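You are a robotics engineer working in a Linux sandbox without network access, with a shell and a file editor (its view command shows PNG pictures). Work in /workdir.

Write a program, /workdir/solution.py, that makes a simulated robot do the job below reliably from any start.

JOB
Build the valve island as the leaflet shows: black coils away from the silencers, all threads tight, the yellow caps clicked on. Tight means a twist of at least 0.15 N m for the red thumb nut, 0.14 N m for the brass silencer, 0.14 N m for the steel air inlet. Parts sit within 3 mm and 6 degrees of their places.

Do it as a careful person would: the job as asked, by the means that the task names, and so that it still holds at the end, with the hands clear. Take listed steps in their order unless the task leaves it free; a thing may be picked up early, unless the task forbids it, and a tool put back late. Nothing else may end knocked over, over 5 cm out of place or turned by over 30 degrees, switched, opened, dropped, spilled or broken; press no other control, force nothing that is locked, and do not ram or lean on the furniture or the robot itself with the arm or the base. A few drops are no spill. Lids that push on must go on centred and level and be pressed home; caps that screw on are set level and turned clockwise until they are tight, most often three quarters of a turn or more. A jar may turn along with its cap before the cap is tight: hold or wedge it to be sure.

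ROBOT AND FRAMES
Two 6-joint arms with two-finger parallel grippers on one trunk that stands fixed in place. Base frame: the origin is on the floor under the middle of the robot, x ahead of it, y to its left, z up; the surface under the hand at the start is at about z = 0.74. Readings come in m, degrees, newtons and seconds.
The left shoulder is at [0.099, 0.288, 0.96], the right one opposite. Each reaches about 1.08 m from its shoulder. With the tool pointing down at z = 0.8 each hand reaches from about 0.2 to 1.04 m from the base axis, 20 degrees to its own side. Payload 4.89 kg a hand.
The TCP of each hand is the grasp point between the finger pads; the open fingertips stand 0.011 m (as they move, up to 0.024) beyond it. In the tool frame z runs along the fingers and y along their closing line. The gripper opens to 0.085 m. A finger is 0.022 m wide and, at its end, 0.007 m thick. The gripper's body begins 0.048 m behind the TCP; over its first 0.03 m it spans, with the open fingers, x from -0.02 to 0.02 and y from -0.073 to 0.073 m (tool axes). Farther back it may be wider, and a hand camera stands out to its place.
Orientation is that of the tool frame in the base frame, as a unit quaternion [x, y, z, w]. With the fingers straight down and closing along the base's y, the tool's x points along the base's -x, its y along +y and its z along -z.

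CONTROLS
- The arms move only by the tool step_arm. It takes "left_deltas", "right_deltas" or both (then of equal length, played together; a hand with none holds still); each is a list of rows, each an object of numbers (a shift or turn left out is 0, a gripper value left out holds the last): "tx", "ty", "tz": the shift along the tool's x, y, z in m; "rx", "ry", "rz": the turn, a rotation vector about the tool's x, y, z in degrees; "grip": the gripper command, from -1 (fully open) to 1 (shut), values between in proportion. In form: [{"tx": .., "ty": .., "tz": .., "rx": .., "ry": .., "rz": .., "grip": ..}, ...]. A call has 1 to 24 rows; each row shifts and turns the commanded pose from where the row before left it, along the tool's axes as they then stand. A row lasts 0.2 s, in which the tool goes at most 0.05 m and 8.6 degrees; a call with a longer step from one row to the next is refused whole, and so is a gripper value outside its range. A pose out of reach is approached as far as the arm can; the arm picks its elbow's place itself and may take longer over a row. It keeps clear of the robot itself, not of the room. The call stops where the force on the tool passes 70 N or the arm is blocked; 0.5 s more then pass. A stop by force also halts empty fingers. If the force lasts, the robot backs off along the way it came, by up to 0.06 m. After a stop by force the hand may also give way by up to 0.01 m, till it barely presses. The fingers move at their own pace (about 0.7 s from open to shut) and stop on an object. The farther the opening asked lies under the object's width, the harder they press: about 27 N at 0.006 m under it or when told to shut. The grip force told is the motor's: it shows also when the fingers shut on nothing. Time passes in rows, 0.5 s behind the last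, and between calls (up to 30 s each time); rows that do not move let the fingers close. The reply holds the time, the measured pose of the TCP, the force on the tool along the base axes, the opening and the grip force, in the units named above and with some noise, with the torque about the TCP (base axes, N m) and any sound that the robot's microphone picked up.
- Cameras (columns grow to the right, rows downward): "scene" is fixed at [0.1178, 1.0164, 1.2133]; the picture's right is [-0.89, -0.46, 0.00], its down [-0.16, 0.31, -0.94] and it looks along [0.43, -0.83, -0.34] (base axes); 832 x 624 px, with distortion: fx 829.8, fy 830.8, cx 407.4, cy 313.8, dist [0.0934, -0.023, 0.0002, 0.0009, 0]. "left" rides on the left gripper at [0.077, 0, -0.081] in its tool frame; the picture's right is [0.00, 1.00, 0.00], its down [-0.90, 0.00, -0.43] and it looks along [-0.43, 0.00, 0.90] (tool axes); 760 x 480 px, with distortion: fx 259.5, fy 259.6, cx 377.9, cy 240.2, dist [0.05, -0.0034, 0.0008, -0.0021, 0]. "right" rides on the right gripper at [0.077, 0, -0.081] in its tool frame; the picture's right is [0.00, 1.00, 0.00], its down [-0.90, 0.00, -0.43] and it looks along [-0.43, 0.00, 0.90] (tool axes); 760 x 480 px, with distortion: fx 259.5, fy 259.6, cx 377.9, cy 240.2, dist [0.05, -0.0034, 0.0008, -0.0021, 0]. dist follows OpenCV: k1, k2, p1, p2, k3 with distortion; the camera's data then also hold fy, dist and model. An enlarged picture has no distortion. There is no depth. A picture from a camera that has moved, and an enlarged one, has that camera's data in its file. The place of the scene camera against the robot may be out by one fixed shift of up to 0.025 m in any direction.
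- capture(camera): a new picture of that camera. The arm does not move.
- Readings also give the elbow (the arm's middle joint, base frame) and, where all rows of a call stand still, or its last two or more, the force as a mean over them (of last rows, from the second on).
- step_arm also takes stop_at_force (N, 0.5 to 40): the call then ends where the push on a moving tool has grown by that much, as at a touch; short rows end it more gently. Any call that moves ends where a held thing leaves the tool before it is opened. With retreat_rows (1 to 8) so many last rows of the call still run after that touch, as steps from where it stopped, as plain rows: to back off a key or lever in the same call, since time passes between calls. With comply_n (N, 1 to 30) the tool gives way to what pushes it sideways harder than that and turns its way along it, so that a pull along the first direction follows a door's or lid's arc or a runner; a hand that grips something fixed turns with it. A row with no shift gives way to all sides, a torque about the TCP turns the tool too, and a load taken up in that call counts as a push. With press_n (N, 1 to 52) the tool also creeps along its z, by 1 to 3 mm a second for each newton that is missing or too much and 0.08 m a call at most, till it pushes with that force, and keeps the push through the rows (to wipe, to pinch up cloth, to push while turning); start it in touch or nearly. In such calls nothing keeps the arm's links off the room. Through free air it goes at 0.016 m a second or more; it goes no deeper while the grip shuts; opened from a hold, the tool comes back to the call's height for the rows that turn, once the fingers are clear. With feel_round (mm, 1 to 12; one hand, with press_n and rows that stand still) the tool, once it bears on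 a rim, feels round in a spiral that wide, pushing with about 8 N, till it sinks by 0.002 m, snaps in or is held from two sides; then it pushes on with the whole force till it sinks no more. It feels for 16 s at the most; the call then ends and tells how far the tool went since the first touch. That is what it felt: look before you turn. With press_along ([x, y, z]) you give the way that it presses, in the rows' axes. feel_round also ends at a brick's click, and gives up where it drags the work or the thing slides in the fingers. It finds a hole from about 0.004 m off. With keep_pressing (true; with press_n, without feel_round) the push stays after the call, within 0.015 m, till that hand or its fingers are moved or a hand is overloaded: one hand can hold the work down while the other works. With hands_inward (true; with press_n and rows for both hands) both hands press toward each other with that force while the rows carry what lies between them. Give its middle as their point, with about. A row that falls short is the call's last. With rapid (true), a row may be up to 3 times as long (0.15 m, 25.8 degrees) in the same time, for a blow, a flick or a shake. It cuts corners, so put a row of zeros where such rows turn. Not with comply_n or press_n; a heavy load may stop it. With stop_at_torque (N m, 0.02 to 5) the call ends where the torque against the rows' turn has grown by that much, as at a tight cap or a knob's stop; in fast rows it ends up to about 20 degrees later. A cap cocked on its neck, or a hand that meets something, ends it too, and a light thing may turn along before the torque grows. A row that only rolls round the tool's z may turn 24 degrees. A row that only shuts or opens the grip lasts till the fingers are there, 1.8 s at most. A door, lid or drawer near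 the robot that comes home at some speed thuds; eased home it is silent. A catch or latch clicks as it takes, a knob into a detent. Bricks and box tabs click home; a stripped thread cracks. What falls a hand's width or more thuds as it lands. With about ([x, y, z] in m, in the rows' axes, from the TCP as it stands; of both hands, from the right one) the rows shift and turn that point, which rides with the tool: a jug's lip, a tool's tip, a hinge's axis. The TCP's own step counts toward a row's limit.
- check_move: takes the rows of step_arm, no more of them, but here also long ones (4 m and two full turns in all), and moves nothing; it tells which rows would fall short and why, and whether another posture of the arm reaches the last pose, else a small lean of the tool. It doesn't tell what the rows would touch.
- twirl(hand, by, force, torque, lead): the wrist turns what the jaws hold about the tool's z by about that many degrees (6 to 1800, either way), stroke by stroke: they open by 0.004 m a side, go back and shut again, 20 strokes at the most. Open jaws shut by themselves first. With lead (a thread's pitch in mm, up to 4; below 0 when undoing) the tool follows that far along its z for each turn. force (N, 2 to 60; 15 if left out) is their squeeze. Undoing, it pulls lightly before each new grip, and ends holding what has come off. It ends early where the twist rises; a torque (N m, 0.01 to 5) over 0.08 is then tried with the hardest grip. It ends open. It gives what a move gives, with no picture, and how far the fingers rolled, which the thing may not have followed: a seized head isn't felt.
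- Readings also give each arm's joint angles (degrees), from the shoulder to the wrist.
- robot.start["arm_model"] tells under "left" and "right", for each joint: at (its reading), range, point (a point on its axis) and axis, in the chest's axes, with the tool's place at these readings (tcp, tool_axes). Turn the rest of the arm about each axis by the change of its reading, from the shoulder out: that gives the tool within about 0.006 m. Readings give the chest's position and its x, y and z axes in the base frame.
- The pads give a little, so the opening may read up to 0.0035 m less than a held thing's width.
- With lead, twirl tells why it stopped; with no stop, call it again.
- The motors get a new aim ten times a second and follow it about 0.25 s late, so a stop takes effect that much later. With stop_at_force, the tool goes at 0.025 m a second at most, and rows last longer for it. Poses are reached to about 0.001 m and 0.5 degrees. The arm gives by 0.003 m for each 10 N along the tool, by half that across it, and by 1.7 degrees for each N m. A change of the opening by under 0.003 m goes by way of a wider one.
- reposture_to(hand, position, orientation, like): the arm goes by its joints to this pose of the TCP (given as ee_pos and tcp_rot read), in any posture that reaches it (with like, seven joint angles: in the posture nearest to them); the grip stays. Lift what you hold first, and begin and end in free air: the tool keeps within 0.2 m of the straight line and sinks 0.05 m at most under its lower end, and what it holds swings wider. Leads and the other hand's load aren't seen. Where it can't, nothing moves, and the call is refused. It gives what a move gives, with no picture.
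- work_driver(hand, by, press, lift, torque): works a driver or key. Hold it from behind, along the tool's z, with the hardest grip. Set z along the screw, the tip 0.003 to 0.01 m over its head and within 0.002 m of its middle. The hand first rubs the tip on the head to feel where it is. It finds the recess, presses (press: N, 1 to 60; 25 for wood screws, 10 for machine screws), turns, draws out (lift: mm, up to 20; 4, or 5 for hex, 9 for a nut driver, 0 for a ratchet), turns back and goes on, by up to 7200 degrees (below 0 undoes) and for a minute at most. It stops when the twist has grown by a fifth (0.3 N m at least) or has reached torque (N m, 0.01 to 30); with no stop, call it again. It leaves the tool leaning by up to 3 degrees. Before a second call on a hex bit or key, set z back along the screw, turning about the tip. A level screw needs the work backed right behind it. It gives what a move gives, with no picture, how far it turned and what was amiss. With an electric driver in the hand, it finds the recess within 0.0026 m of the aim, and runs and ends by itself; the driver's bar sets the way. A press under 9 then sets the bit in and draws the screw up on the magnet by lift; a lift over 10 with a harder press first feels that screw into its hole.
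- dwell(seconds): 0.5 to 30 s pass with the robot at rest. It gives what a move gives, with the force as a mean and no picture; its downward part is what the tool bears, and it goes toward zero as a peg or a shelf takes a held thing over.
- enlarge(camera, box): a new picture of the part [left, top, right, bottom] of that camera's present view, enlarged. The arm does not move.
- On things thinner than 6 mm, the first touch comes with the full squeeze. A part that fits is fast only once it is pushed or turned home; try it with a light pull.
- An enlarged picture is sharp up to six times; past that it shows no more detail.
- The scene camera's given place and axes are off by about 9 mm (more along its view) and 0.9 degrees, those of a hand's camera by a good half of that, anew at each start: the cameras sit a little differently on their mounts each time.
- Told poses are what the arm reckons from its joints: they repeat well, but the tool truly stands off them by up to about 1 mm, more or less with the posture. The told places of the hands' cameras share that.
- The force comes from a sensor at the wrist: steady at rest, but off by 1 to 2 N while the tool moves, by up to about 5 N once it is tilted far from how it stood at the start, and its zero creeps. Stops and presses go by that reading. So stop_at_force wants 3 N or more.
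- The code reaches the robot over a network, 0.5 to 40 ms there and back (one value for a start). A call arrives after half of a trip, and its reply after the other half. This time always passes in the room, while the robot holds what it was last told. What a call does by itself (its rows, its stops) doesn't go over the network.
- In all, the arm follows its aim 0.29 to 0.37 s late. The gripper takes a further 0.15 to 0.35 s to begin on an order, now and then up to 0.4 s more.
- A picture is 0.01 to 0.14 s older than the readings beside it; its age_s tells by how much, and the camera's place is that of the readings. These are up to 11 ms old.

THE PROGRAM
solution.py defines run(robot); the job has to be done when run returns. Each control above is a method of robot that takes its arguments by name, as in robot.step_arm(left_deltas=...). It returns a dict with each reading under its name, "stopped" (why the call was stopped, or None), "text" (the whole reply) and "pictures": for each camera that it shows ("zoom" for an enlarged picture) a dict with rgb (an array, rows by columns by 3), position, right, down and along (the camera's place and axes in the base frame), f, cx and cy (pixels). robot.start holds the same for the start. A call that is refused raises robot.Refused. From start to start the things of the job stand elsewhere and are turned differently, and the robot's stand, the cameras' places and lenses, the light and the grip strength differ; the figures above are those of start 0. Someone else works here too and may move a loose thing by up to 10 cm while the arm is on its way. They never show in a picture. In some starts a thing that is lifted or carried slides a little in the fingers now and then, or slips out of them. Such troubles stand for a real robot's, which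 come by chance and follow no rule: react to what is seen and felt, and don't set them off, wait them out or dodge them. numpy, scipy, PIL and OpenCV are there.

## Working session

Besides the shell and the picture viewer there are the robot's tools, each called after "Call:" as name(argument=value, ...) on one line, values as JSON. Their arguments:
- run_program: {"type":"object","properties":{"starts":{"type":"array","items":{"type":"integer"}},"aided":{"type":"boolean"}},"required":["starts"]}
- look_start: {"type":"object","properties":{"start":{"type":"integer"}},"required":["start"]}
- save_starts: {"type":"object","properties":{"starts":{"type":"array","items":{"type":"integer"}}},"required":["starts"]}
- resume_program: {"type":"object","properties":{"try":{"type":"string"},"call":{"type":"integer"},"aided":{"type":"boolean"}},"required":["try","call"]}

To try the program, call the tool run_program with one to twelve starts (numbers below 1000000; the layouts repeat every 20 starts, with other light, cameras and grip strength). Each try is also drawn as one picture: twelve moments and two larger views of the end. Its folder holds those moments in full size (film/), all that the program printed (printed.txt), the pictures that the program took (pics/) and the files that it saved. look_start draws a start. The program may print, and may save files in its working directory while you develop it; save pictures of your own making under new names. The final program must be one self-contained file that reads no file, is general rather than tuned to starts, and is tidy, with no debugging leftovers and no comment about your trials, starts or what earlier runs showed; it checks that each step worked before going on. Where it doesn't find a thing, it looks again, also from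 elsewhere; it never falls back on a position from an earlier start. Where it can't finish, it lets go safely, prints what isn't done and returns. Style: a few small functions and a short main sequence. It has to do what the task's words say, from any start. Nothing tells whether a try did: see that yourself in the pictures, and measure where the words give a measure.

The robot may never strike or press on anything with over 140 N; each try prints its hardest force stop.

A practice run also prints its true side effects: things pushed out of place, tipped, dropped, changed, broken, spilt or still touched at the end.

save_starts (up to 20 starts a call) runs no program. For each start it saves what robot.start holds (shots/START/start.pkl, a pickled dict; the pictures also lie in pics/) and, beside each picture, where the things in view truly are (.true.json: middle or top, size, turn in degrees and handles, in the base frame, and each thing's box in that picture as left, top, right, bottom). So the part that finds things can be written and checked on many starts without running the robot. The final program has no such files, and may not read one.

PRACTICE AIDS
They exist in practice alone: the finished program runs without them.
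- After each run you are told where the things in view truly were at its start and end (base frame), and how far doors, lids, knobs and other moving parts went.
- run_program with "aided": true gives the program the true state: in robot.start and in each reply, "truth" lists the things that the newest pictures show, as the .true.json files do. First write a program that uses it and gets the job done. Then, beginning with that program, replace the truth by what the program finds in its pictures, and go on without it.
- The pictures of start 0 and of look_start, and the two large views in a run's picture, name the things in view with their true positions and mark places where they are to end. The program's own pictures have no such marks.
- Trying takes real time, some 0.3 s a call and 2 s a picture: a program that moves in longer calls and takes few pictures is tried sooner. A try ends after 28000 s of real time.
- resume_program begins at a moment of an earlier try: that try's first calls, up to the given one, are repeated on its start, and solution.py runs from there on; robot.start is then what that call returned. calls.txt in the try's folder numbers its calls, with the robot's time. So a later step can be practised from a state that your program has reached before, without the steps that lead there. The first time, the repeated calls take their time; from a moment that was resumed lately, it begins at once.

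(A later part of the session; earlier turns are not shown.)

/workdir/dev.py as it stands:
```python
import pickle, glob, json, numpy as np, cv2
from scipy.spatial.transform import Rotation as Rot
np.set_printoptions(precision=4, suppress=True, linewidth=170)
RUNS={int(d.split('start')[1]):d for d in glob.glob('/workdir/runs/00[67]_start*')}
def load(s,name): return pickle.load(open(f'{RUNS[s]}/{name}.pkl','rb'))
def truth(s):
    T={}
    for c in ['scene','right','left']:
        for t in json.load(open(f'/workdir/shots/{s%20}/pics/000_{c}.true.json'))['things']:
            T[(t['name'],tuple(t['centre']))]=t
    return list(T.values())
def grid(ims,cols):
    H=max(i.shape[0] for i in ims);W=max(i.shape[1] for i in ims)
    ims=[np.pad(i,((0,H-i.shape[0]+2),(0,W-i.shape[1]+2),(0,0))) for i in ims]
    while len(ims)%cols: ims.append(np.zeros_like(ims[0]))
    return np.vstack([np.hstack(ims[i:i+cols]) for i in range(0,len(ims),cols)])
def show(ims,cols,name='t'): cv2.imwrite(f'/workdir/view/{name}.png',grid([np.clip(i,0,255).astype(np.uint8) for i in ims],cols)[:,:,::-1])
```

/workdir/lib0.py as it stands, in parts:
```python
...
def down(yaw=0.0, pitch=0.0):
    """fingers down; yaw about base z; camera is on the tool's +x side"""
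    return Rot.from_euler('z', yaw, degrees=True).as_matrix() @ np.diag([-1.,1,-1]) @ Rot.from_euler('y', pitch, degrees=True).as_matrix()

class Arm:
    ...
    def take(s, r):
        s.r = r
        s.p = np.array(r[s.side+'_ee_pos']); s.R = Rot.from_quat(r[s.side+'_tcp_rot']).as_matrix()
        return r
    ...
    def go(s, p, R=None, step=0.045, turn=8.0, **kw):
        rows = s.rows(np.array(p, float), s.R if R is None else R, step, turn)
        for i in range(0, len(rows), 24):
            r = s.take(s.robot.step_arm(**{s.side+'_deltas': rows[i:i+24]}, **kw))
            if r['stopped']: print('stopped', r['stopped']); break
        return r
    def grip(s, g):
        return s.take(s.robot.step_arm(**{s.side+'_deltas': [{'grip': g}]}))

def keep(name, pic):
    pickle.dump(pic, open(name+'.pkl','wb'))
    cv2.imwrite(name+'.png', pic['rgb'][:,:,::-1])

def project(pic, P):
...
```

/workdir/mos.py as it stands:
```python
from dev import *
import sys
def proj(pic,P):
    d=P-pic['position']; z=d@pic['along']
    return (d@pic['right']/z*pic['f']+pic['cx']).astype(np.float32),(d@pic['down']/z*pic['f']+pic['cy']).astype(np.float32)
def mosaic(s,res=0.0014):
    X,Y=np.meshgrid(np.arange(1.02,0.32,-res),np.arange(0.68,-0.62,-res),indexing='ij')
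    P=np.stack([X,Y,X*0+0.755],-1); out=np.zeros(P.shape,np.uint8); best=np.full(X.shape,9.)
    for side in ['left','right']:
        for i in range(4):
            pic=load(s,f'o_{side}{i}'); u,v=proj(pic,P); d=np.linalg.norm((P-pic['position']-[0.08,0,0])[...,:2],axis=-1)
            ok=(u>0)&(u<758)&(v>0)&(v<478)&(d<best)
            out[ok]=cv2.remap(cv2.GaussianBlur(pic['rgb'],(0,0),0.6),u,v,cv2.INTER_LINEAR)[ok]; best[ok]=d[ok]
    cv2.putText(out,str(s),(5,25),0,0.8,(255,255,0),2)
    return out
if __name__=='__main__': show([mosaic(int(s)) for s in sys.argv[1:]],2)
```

View /workdir/view/t.png

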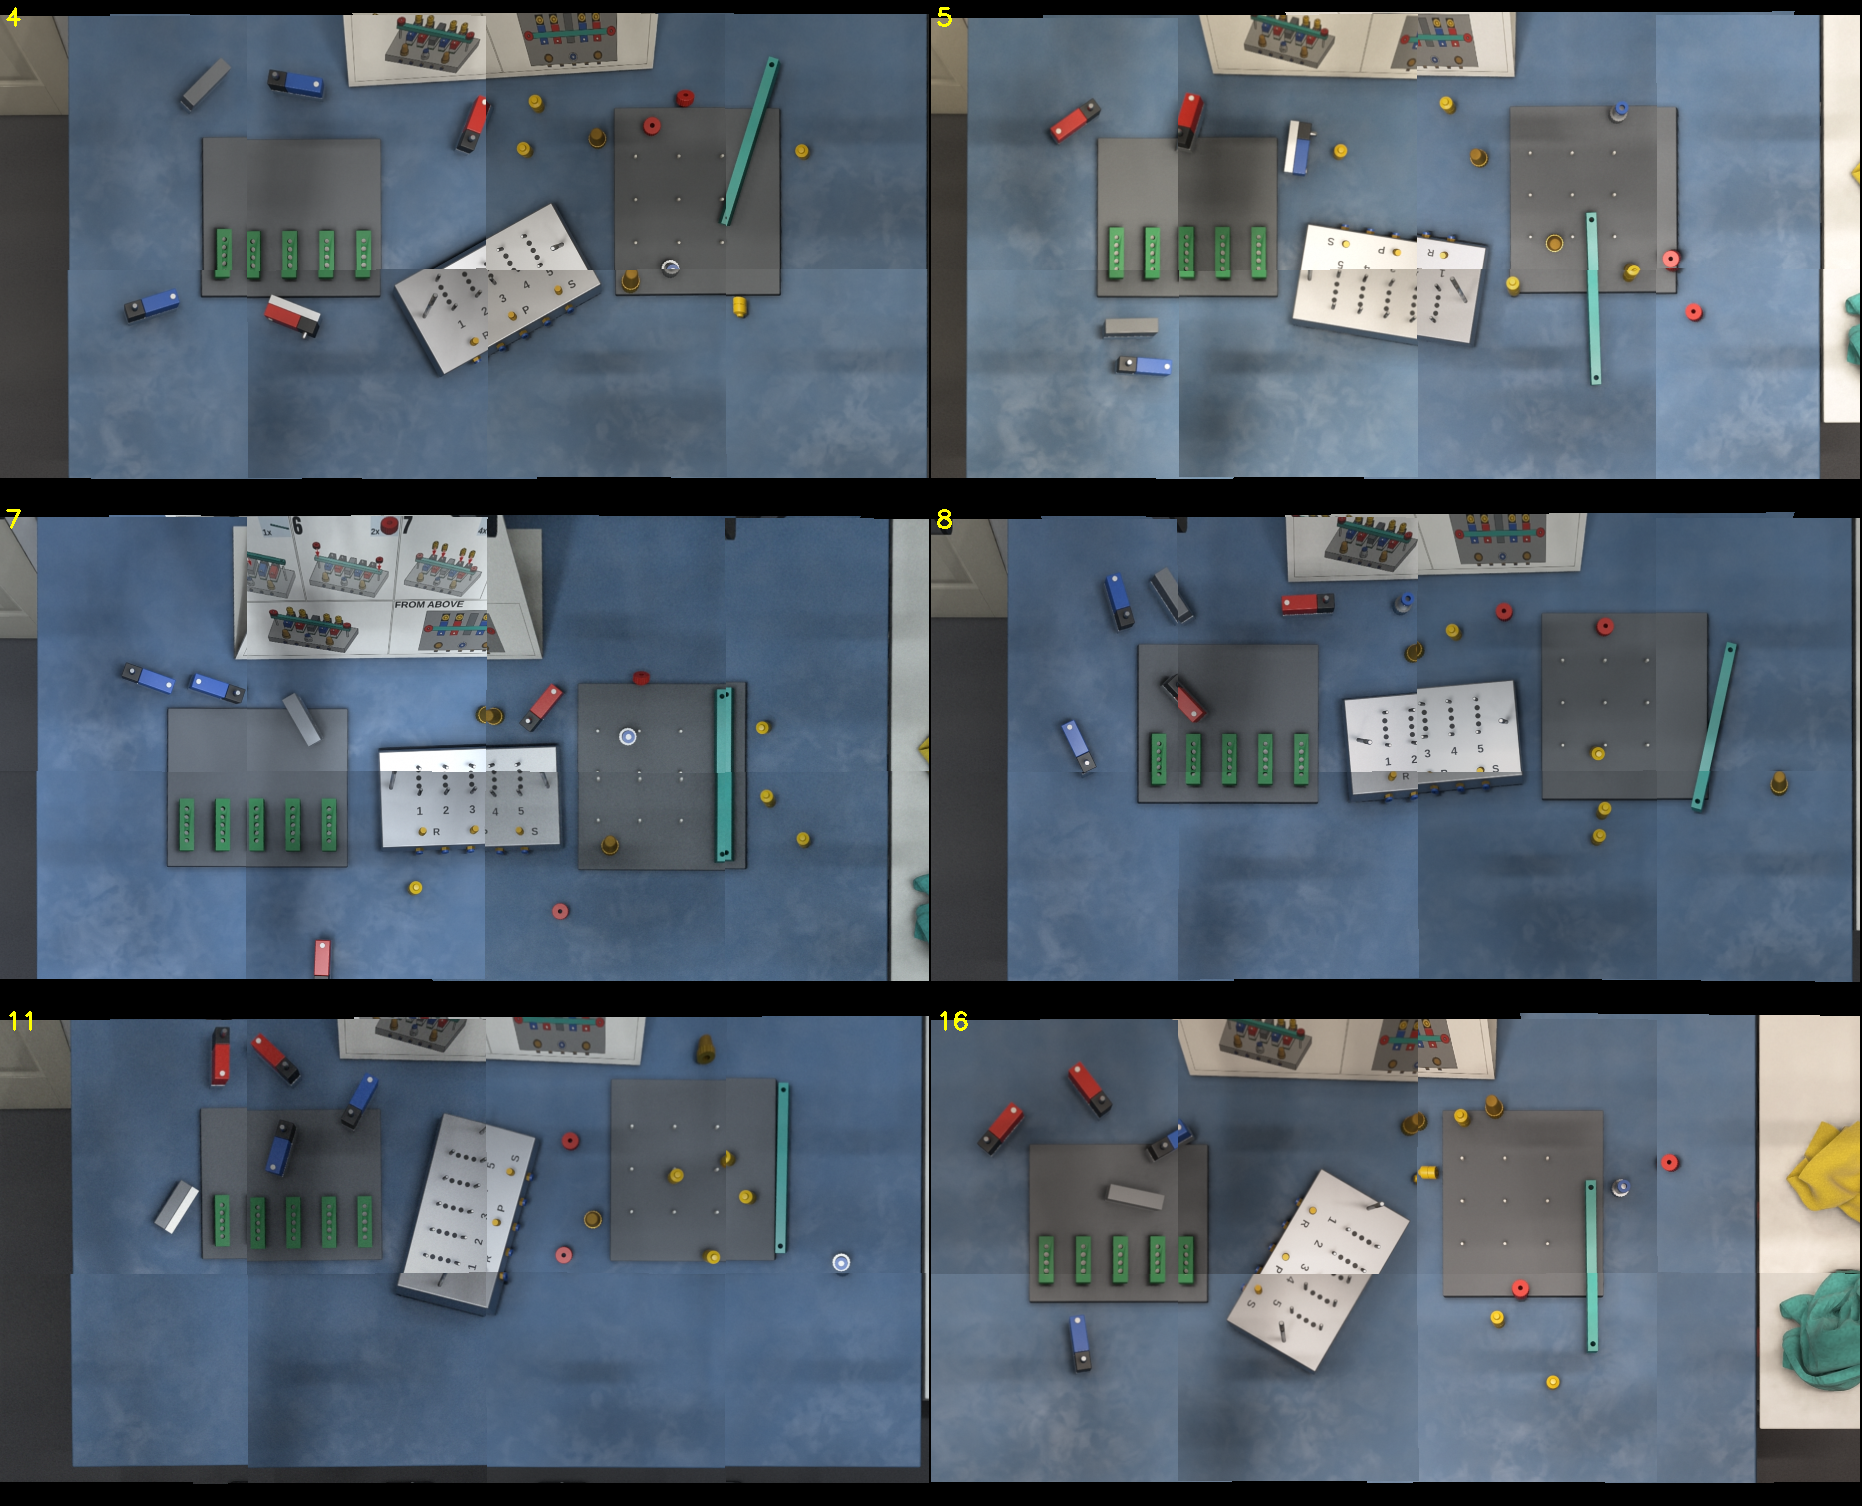

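```bash
cd /workdir
cat > col.py <<'EOF'
from dev import *
from mos import proj
for s in sorted(RUNS):
    T=truth(s); g=np.mean([t['centre'] for t in T if 'gasket' in t['name']],0)
    o=f'{s:2d}'
    def at(P,side):
        out=[]
        for i in range(4):
            pic=load(s,f'o_{side}{i}'); u,v=proj(pic,np.array(P))
            if 8<u<750 and 8<v<470: out.append(np.median(pic['rgb'][int(v)-3:int(v)+4,int(u)-3:int(u)+4].reshape(-1,3),0))
        return out
    px=np.concatenate([load(s,f'o_left{i}')['rgb'][::4,::4].reshape(-1,3) for i in range(4)]).astype(float)+1
    blue=px[px[:,2]>1.25*px[:,0]]; tb=np.median(blue/blue[:,1:2],0)
    o+=f' table {tb[[0,2]].round(2)} {np.median(blue[:,1]):.0f}'
    gain=np.array([0.72,1,1.33])/tb
    f=lambda c:f'({c[0]*gain[0]:3.0f} {c[1]:3.0f} {c[2]*gain[2]:3.0f})'
    o+=' mat '+''.join(f(c) for c in at(g+[0.06,0,-0.011],'left')[:2])
    for n in ['blue','grey']:
        o+=f' {n} '
        for t in T:
            if n in t['name']: o+=''.join(f(c) for c in at(t['centre'][:2]+[t['foot_top_z'][0]+0.03],'left')[:2])
    print(o)
EOF
python3 col.py
```

```text
 0 table [0.78 1.22] 92 mat ( 72  83  94)( 75  87  98) blue ( 51  90 170)( 49  80 149)( 65 102 185)( 65  96 165) grey ( 91 103 112)
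 2 table [0.77 1.23] 109 mat ( 87 100 112)( 89 102 115) blue ( 58 102 196)( 68 102 179)( 41  78 152) grey ( 88 100 110)(106 121 134)
 3 table [0.82 1.2 ] 96 mat ( 80  92 104)( 67  77  86) blue ( 51  89 175)( 58  87 154)( 90 119 185) grey ( 96 109 121)
 4 table [0.81 1.2 ] 105 mat ( 83  96 108)( 73  84  95) blue ( 63  99 181)( 54  93 179)( 45  88 174)( 46  83 160) grey ( 95 109 121)( 96 111 123)
 5 table [0.85 1.13] 126 mat (113 131 149)( 72  84  93) blue (107 152 252)( 70 117 220)( 73 111 197) grey (136 156 173)(124 143 159)
 6 table [0.79 1.21] 117 mat ( 94 109 123)( 88 101 114) blue ( 56 105 207)( 51  95 185)( 52 101 200)( 43  81 161) grey (120 137 151)(115 131 145)
 7 table [0.77 1.29] 115 mat ( 93 109 125)( 92 107 122) blue ( 77 113 197)( 76 117 207)( 78 117 206) grey (113 129 142)
 8 table [0.79 1.25] 102 mat ( 80  93 105)( 58  67  75) blue ( 49  89 174)(102 132 198)( 47  83 159)( 47  83 161) grey ( 95 109 121)( 86  98 109)
 9 table [0.79 1.16] 100 mat ( 72  83  93)( 80  92 103) blue ( 72 101 168)( 48  79 147)( 54  99 192) grey ( 82  92 101)
10 table [0.76 1.27] 115 mat ( 94 109 122)( 84  97 110) blue ( 60 100 185)( 56  94 175)( 81 121 210)( 81 119 203) grey ( 89 102 113)
11 table [0.78 1.27] 93 mat ( 74  85  96)( 47  54  61) blue ( 48  89 174)( 38  60 110)( 40  71 137) grey (115 130 144)
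12 table [0.82 1.19] 130 mat (102 119 135)(113 130 148) blue (130 177 272)( 63 114 218)(110 147 228) grey (133 152 169)( 98 112 124)
13 table [0.8  1.21] 109 mat ( 92 107 121)( 62  72  80) blue ( 78 113 193)( 52  93 178)( 47  87 171) grey (112 126 140)(110 126 140)
14 table [0.79 1.2 ] 101 mat ( 73  84  95)( 56  65  73) blue ( 63  95 167)( 21  39  76)( 47  87 166)( 56  88 158) grey (100 114 127)(113 128 142)
16 table [0.86 1.17] 105 mat ( 73  84  95)( 58  68  75) blue ( 76 110 188)( 51  90 175)( 46  80 152) grey (109 124 137)( 82  94 104)
17 table [0.76 1.25] 108 mat ( 68  79  88)( 50  58  65) blue ( 52  97 188)( 43  78 150)( 68 108 196)( 48  78 143) grey (111 124 137)
```

```bash
cd /workdir
cat lib0.py > solution.py; cat >> solution.py <<'EOF'
def run(robot):
    L, R = Arm(robot,'left'), Arm(robot,'right')
    c=robot.start['pictures']['scene']
    R.go([0.45,-0.5,1.08], down(0))
    P=np.array([0.6,0.25,0.9]); d=P-c['position']; az=np.degrees(np.arctan2(d[1],d[0]))
    for i,(yaw,g) in enumerate([(az,-1),(az,0.4),(az+90,0.4)]):
        L.go(P,down(yaw)); L.grip(g); L.take(robot.step_arm(left_deltas=[{},{}]))
        u,v=project(c,P+[0,0,0.08])
        pic=robot.enlarge(camera='scene',box=[int(u-140),int(v-105),int(u+140),int(v+105)])['pictures']['zoom']; pic['tcp']=(L.p,L.R); pic['w']=L.r['left_opening']
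        keep(f'g{i}',pic)
    for g in (0.6,0.5,0.3,0,-0.5,-0.8,1):
        r=L.grip(g); print(g,r['left_opening'],r['left_grasp_force'],r['clock'])
    L.grip(0.5); keep('own',robot.capture(camera='left')['pictures']['left'])
EOF
```

```text
(no output)
```

Call:
run_program(starts=[5], aided=true)

```text
start 5: the program ran to its end; ended at 25 s after 22 calls; force stops 0; side effects: none; picture: runs/009_start5/film.png
truly, at the start (base frame, m): valve manifold middle [0.62, 0.04, 0.785], turned 81.0 degrees; green gasket middle [0.665, 0.42, 0.759], turned -90.0 degrees; blue vacuum valve middle [0.506, 0.382, 0.759], turned -4.0 degrees; green gasket middle [0.665, 0.37, 0.759], turned -90.0 degrees; red blow-off valve middle [0.845, 0.316, 0.765], turned 77.0 degrees; green gasket middle [0.665, 0.32, 0.759], turned -90.0 degrees; grey blanking block middle [0.56, 0.401, 0.755], turned -179.0 degrees; green gasket middle [0.665, 0.27, 0.759], turned -90.0 degrees; blue vacuum valve middle [0.811, 0.161, 0.75], turned -60.0 degrees; green gasket middle [0.665, 0.22, 0.759], turned -90.0 degrees; red blow-off valve middle [0.848, 0.478, 0.759], turned -144.0 degrees; teal clamp bar middle [0.595, -0.245, 0.753], turned 3.0 degrees; yellow signal cap middle [0.632, -0.298, 0.76], turned -74.0 degrees; yellow signal cap middle [0.808, 0.106, 0.752], turned 99.0 degrees; yellow signal cap middle [0.613, -0.132, 0.76], turned -61.0 degrees; yellow signal cap middle [0.87, -0.037, 0.752], turned 74.0 degrees
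truly, at the end (base frame, m): valve manifold middle [0.62, 0.04, 0.785], turned 81.0 degrees; green gasket middle [0.665, 0.42, 0.759], turned -90.0 degrees; blue vacuum valve middle [0.506, 0.382, 0.759], turned -4.0 degrees; green gasket middle [0.665, 0.37, 0.759], turned -90.0 degrees; red blow-off valve middle [0.845, 0.316, 0.765], turned 77.0 degrees; green gasket middle [0.665, 0.32, 0.759], turned -90.0 degrees; grey blanking block middle [0.56, 0.401, 0.755], turned -179.0 degrees; green gasket middle [0.665, 0.27, 0.759], turned -90.0 degrees; blue vacuum valve middle [0.811, 0.161, 0.75], turned -60.0 degrees; green gasket middle [0.665, 0.22, 0.759], turned -90.0 degrees; red blow-off valve middle [0.848, 0.478, 0.759], turned -144.0 degrees; teal clamp bar middle [0.595, -0.245, 0.753], turned 3.0 degrees; yellow signal cap middle [0.632, -0.298, 0.76], turned -74.0 degrees; yellow signal cap middle [0.808, 0.106, 0.752], turned 99.0 degrees; yellow signal cap middle [0.613, -0.132, 0.76], turned -61.0 degrees; yellow signal cap middle [0.87, -0.037, 0.752], turned 74.0 degrees
0.6 0.0164 0.1 15.8
0.5 0.0216 0.0 17.0
0.3 0.0295 0.1 18.2
0 0.0425 0.1 19.4
-0.5 0.0635 0.0 20.7
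-0.8 0.0763 0.0 21.9
1 0.0 21.9 23.7
```

```bash
cd /workdir; cat > grip_view.py <<'EOF'
from dev import *
from mos import proj
ims=[]
for i in range(3):
    pic=pickle.load(open(f'runs/009_start5/g{i}.pkl','rb')); p,R=pic['tcp']
    a,b=np.meshgrid(np.arange(-0.11,0.11,0.0004),np.arange(-0.18,0.05,0.0004))
    P=p+a[...,None]*R[:,1 if i<2 else 0]+b[...,None]*R[:,2]
    u,v=proj(pic,P); im=cv2.remap(pic['rgb'],u,v,cv2.INTER_CUBIC)
    im=(255*(im/255.)**0.55).astype(np.uint8)
    for k in range(-100,101,20):
        x=int((k+110)/0.4); im[::3,x]=(255,0,0); cv2.putText(im,str(k),(x+2,570),0,0.35,(255,255,0),1)
    for k in range(-160,41,20):
        y=int((k+180)/0.4); im[y,::3]=(255,0,0); cv2.putText(im,str(k),(2,y-2),0,0.35,(255,255,0),1)
    ims.append(im); print(pic['w'], pic['position']-p)
ims.append(pickle.load(open('runs/009_start5/own.pkl','rb'))['rgb'][120:,105:655])
show(ims,2)
EOF
python3 grip_view.py
```

```text
0.0851 [-0.2984  0.6499  0.1906]
0.0256 [-0.2989  0.6482  0.1917]
0.0256 [-0.2992  0.649   0.1899]
```

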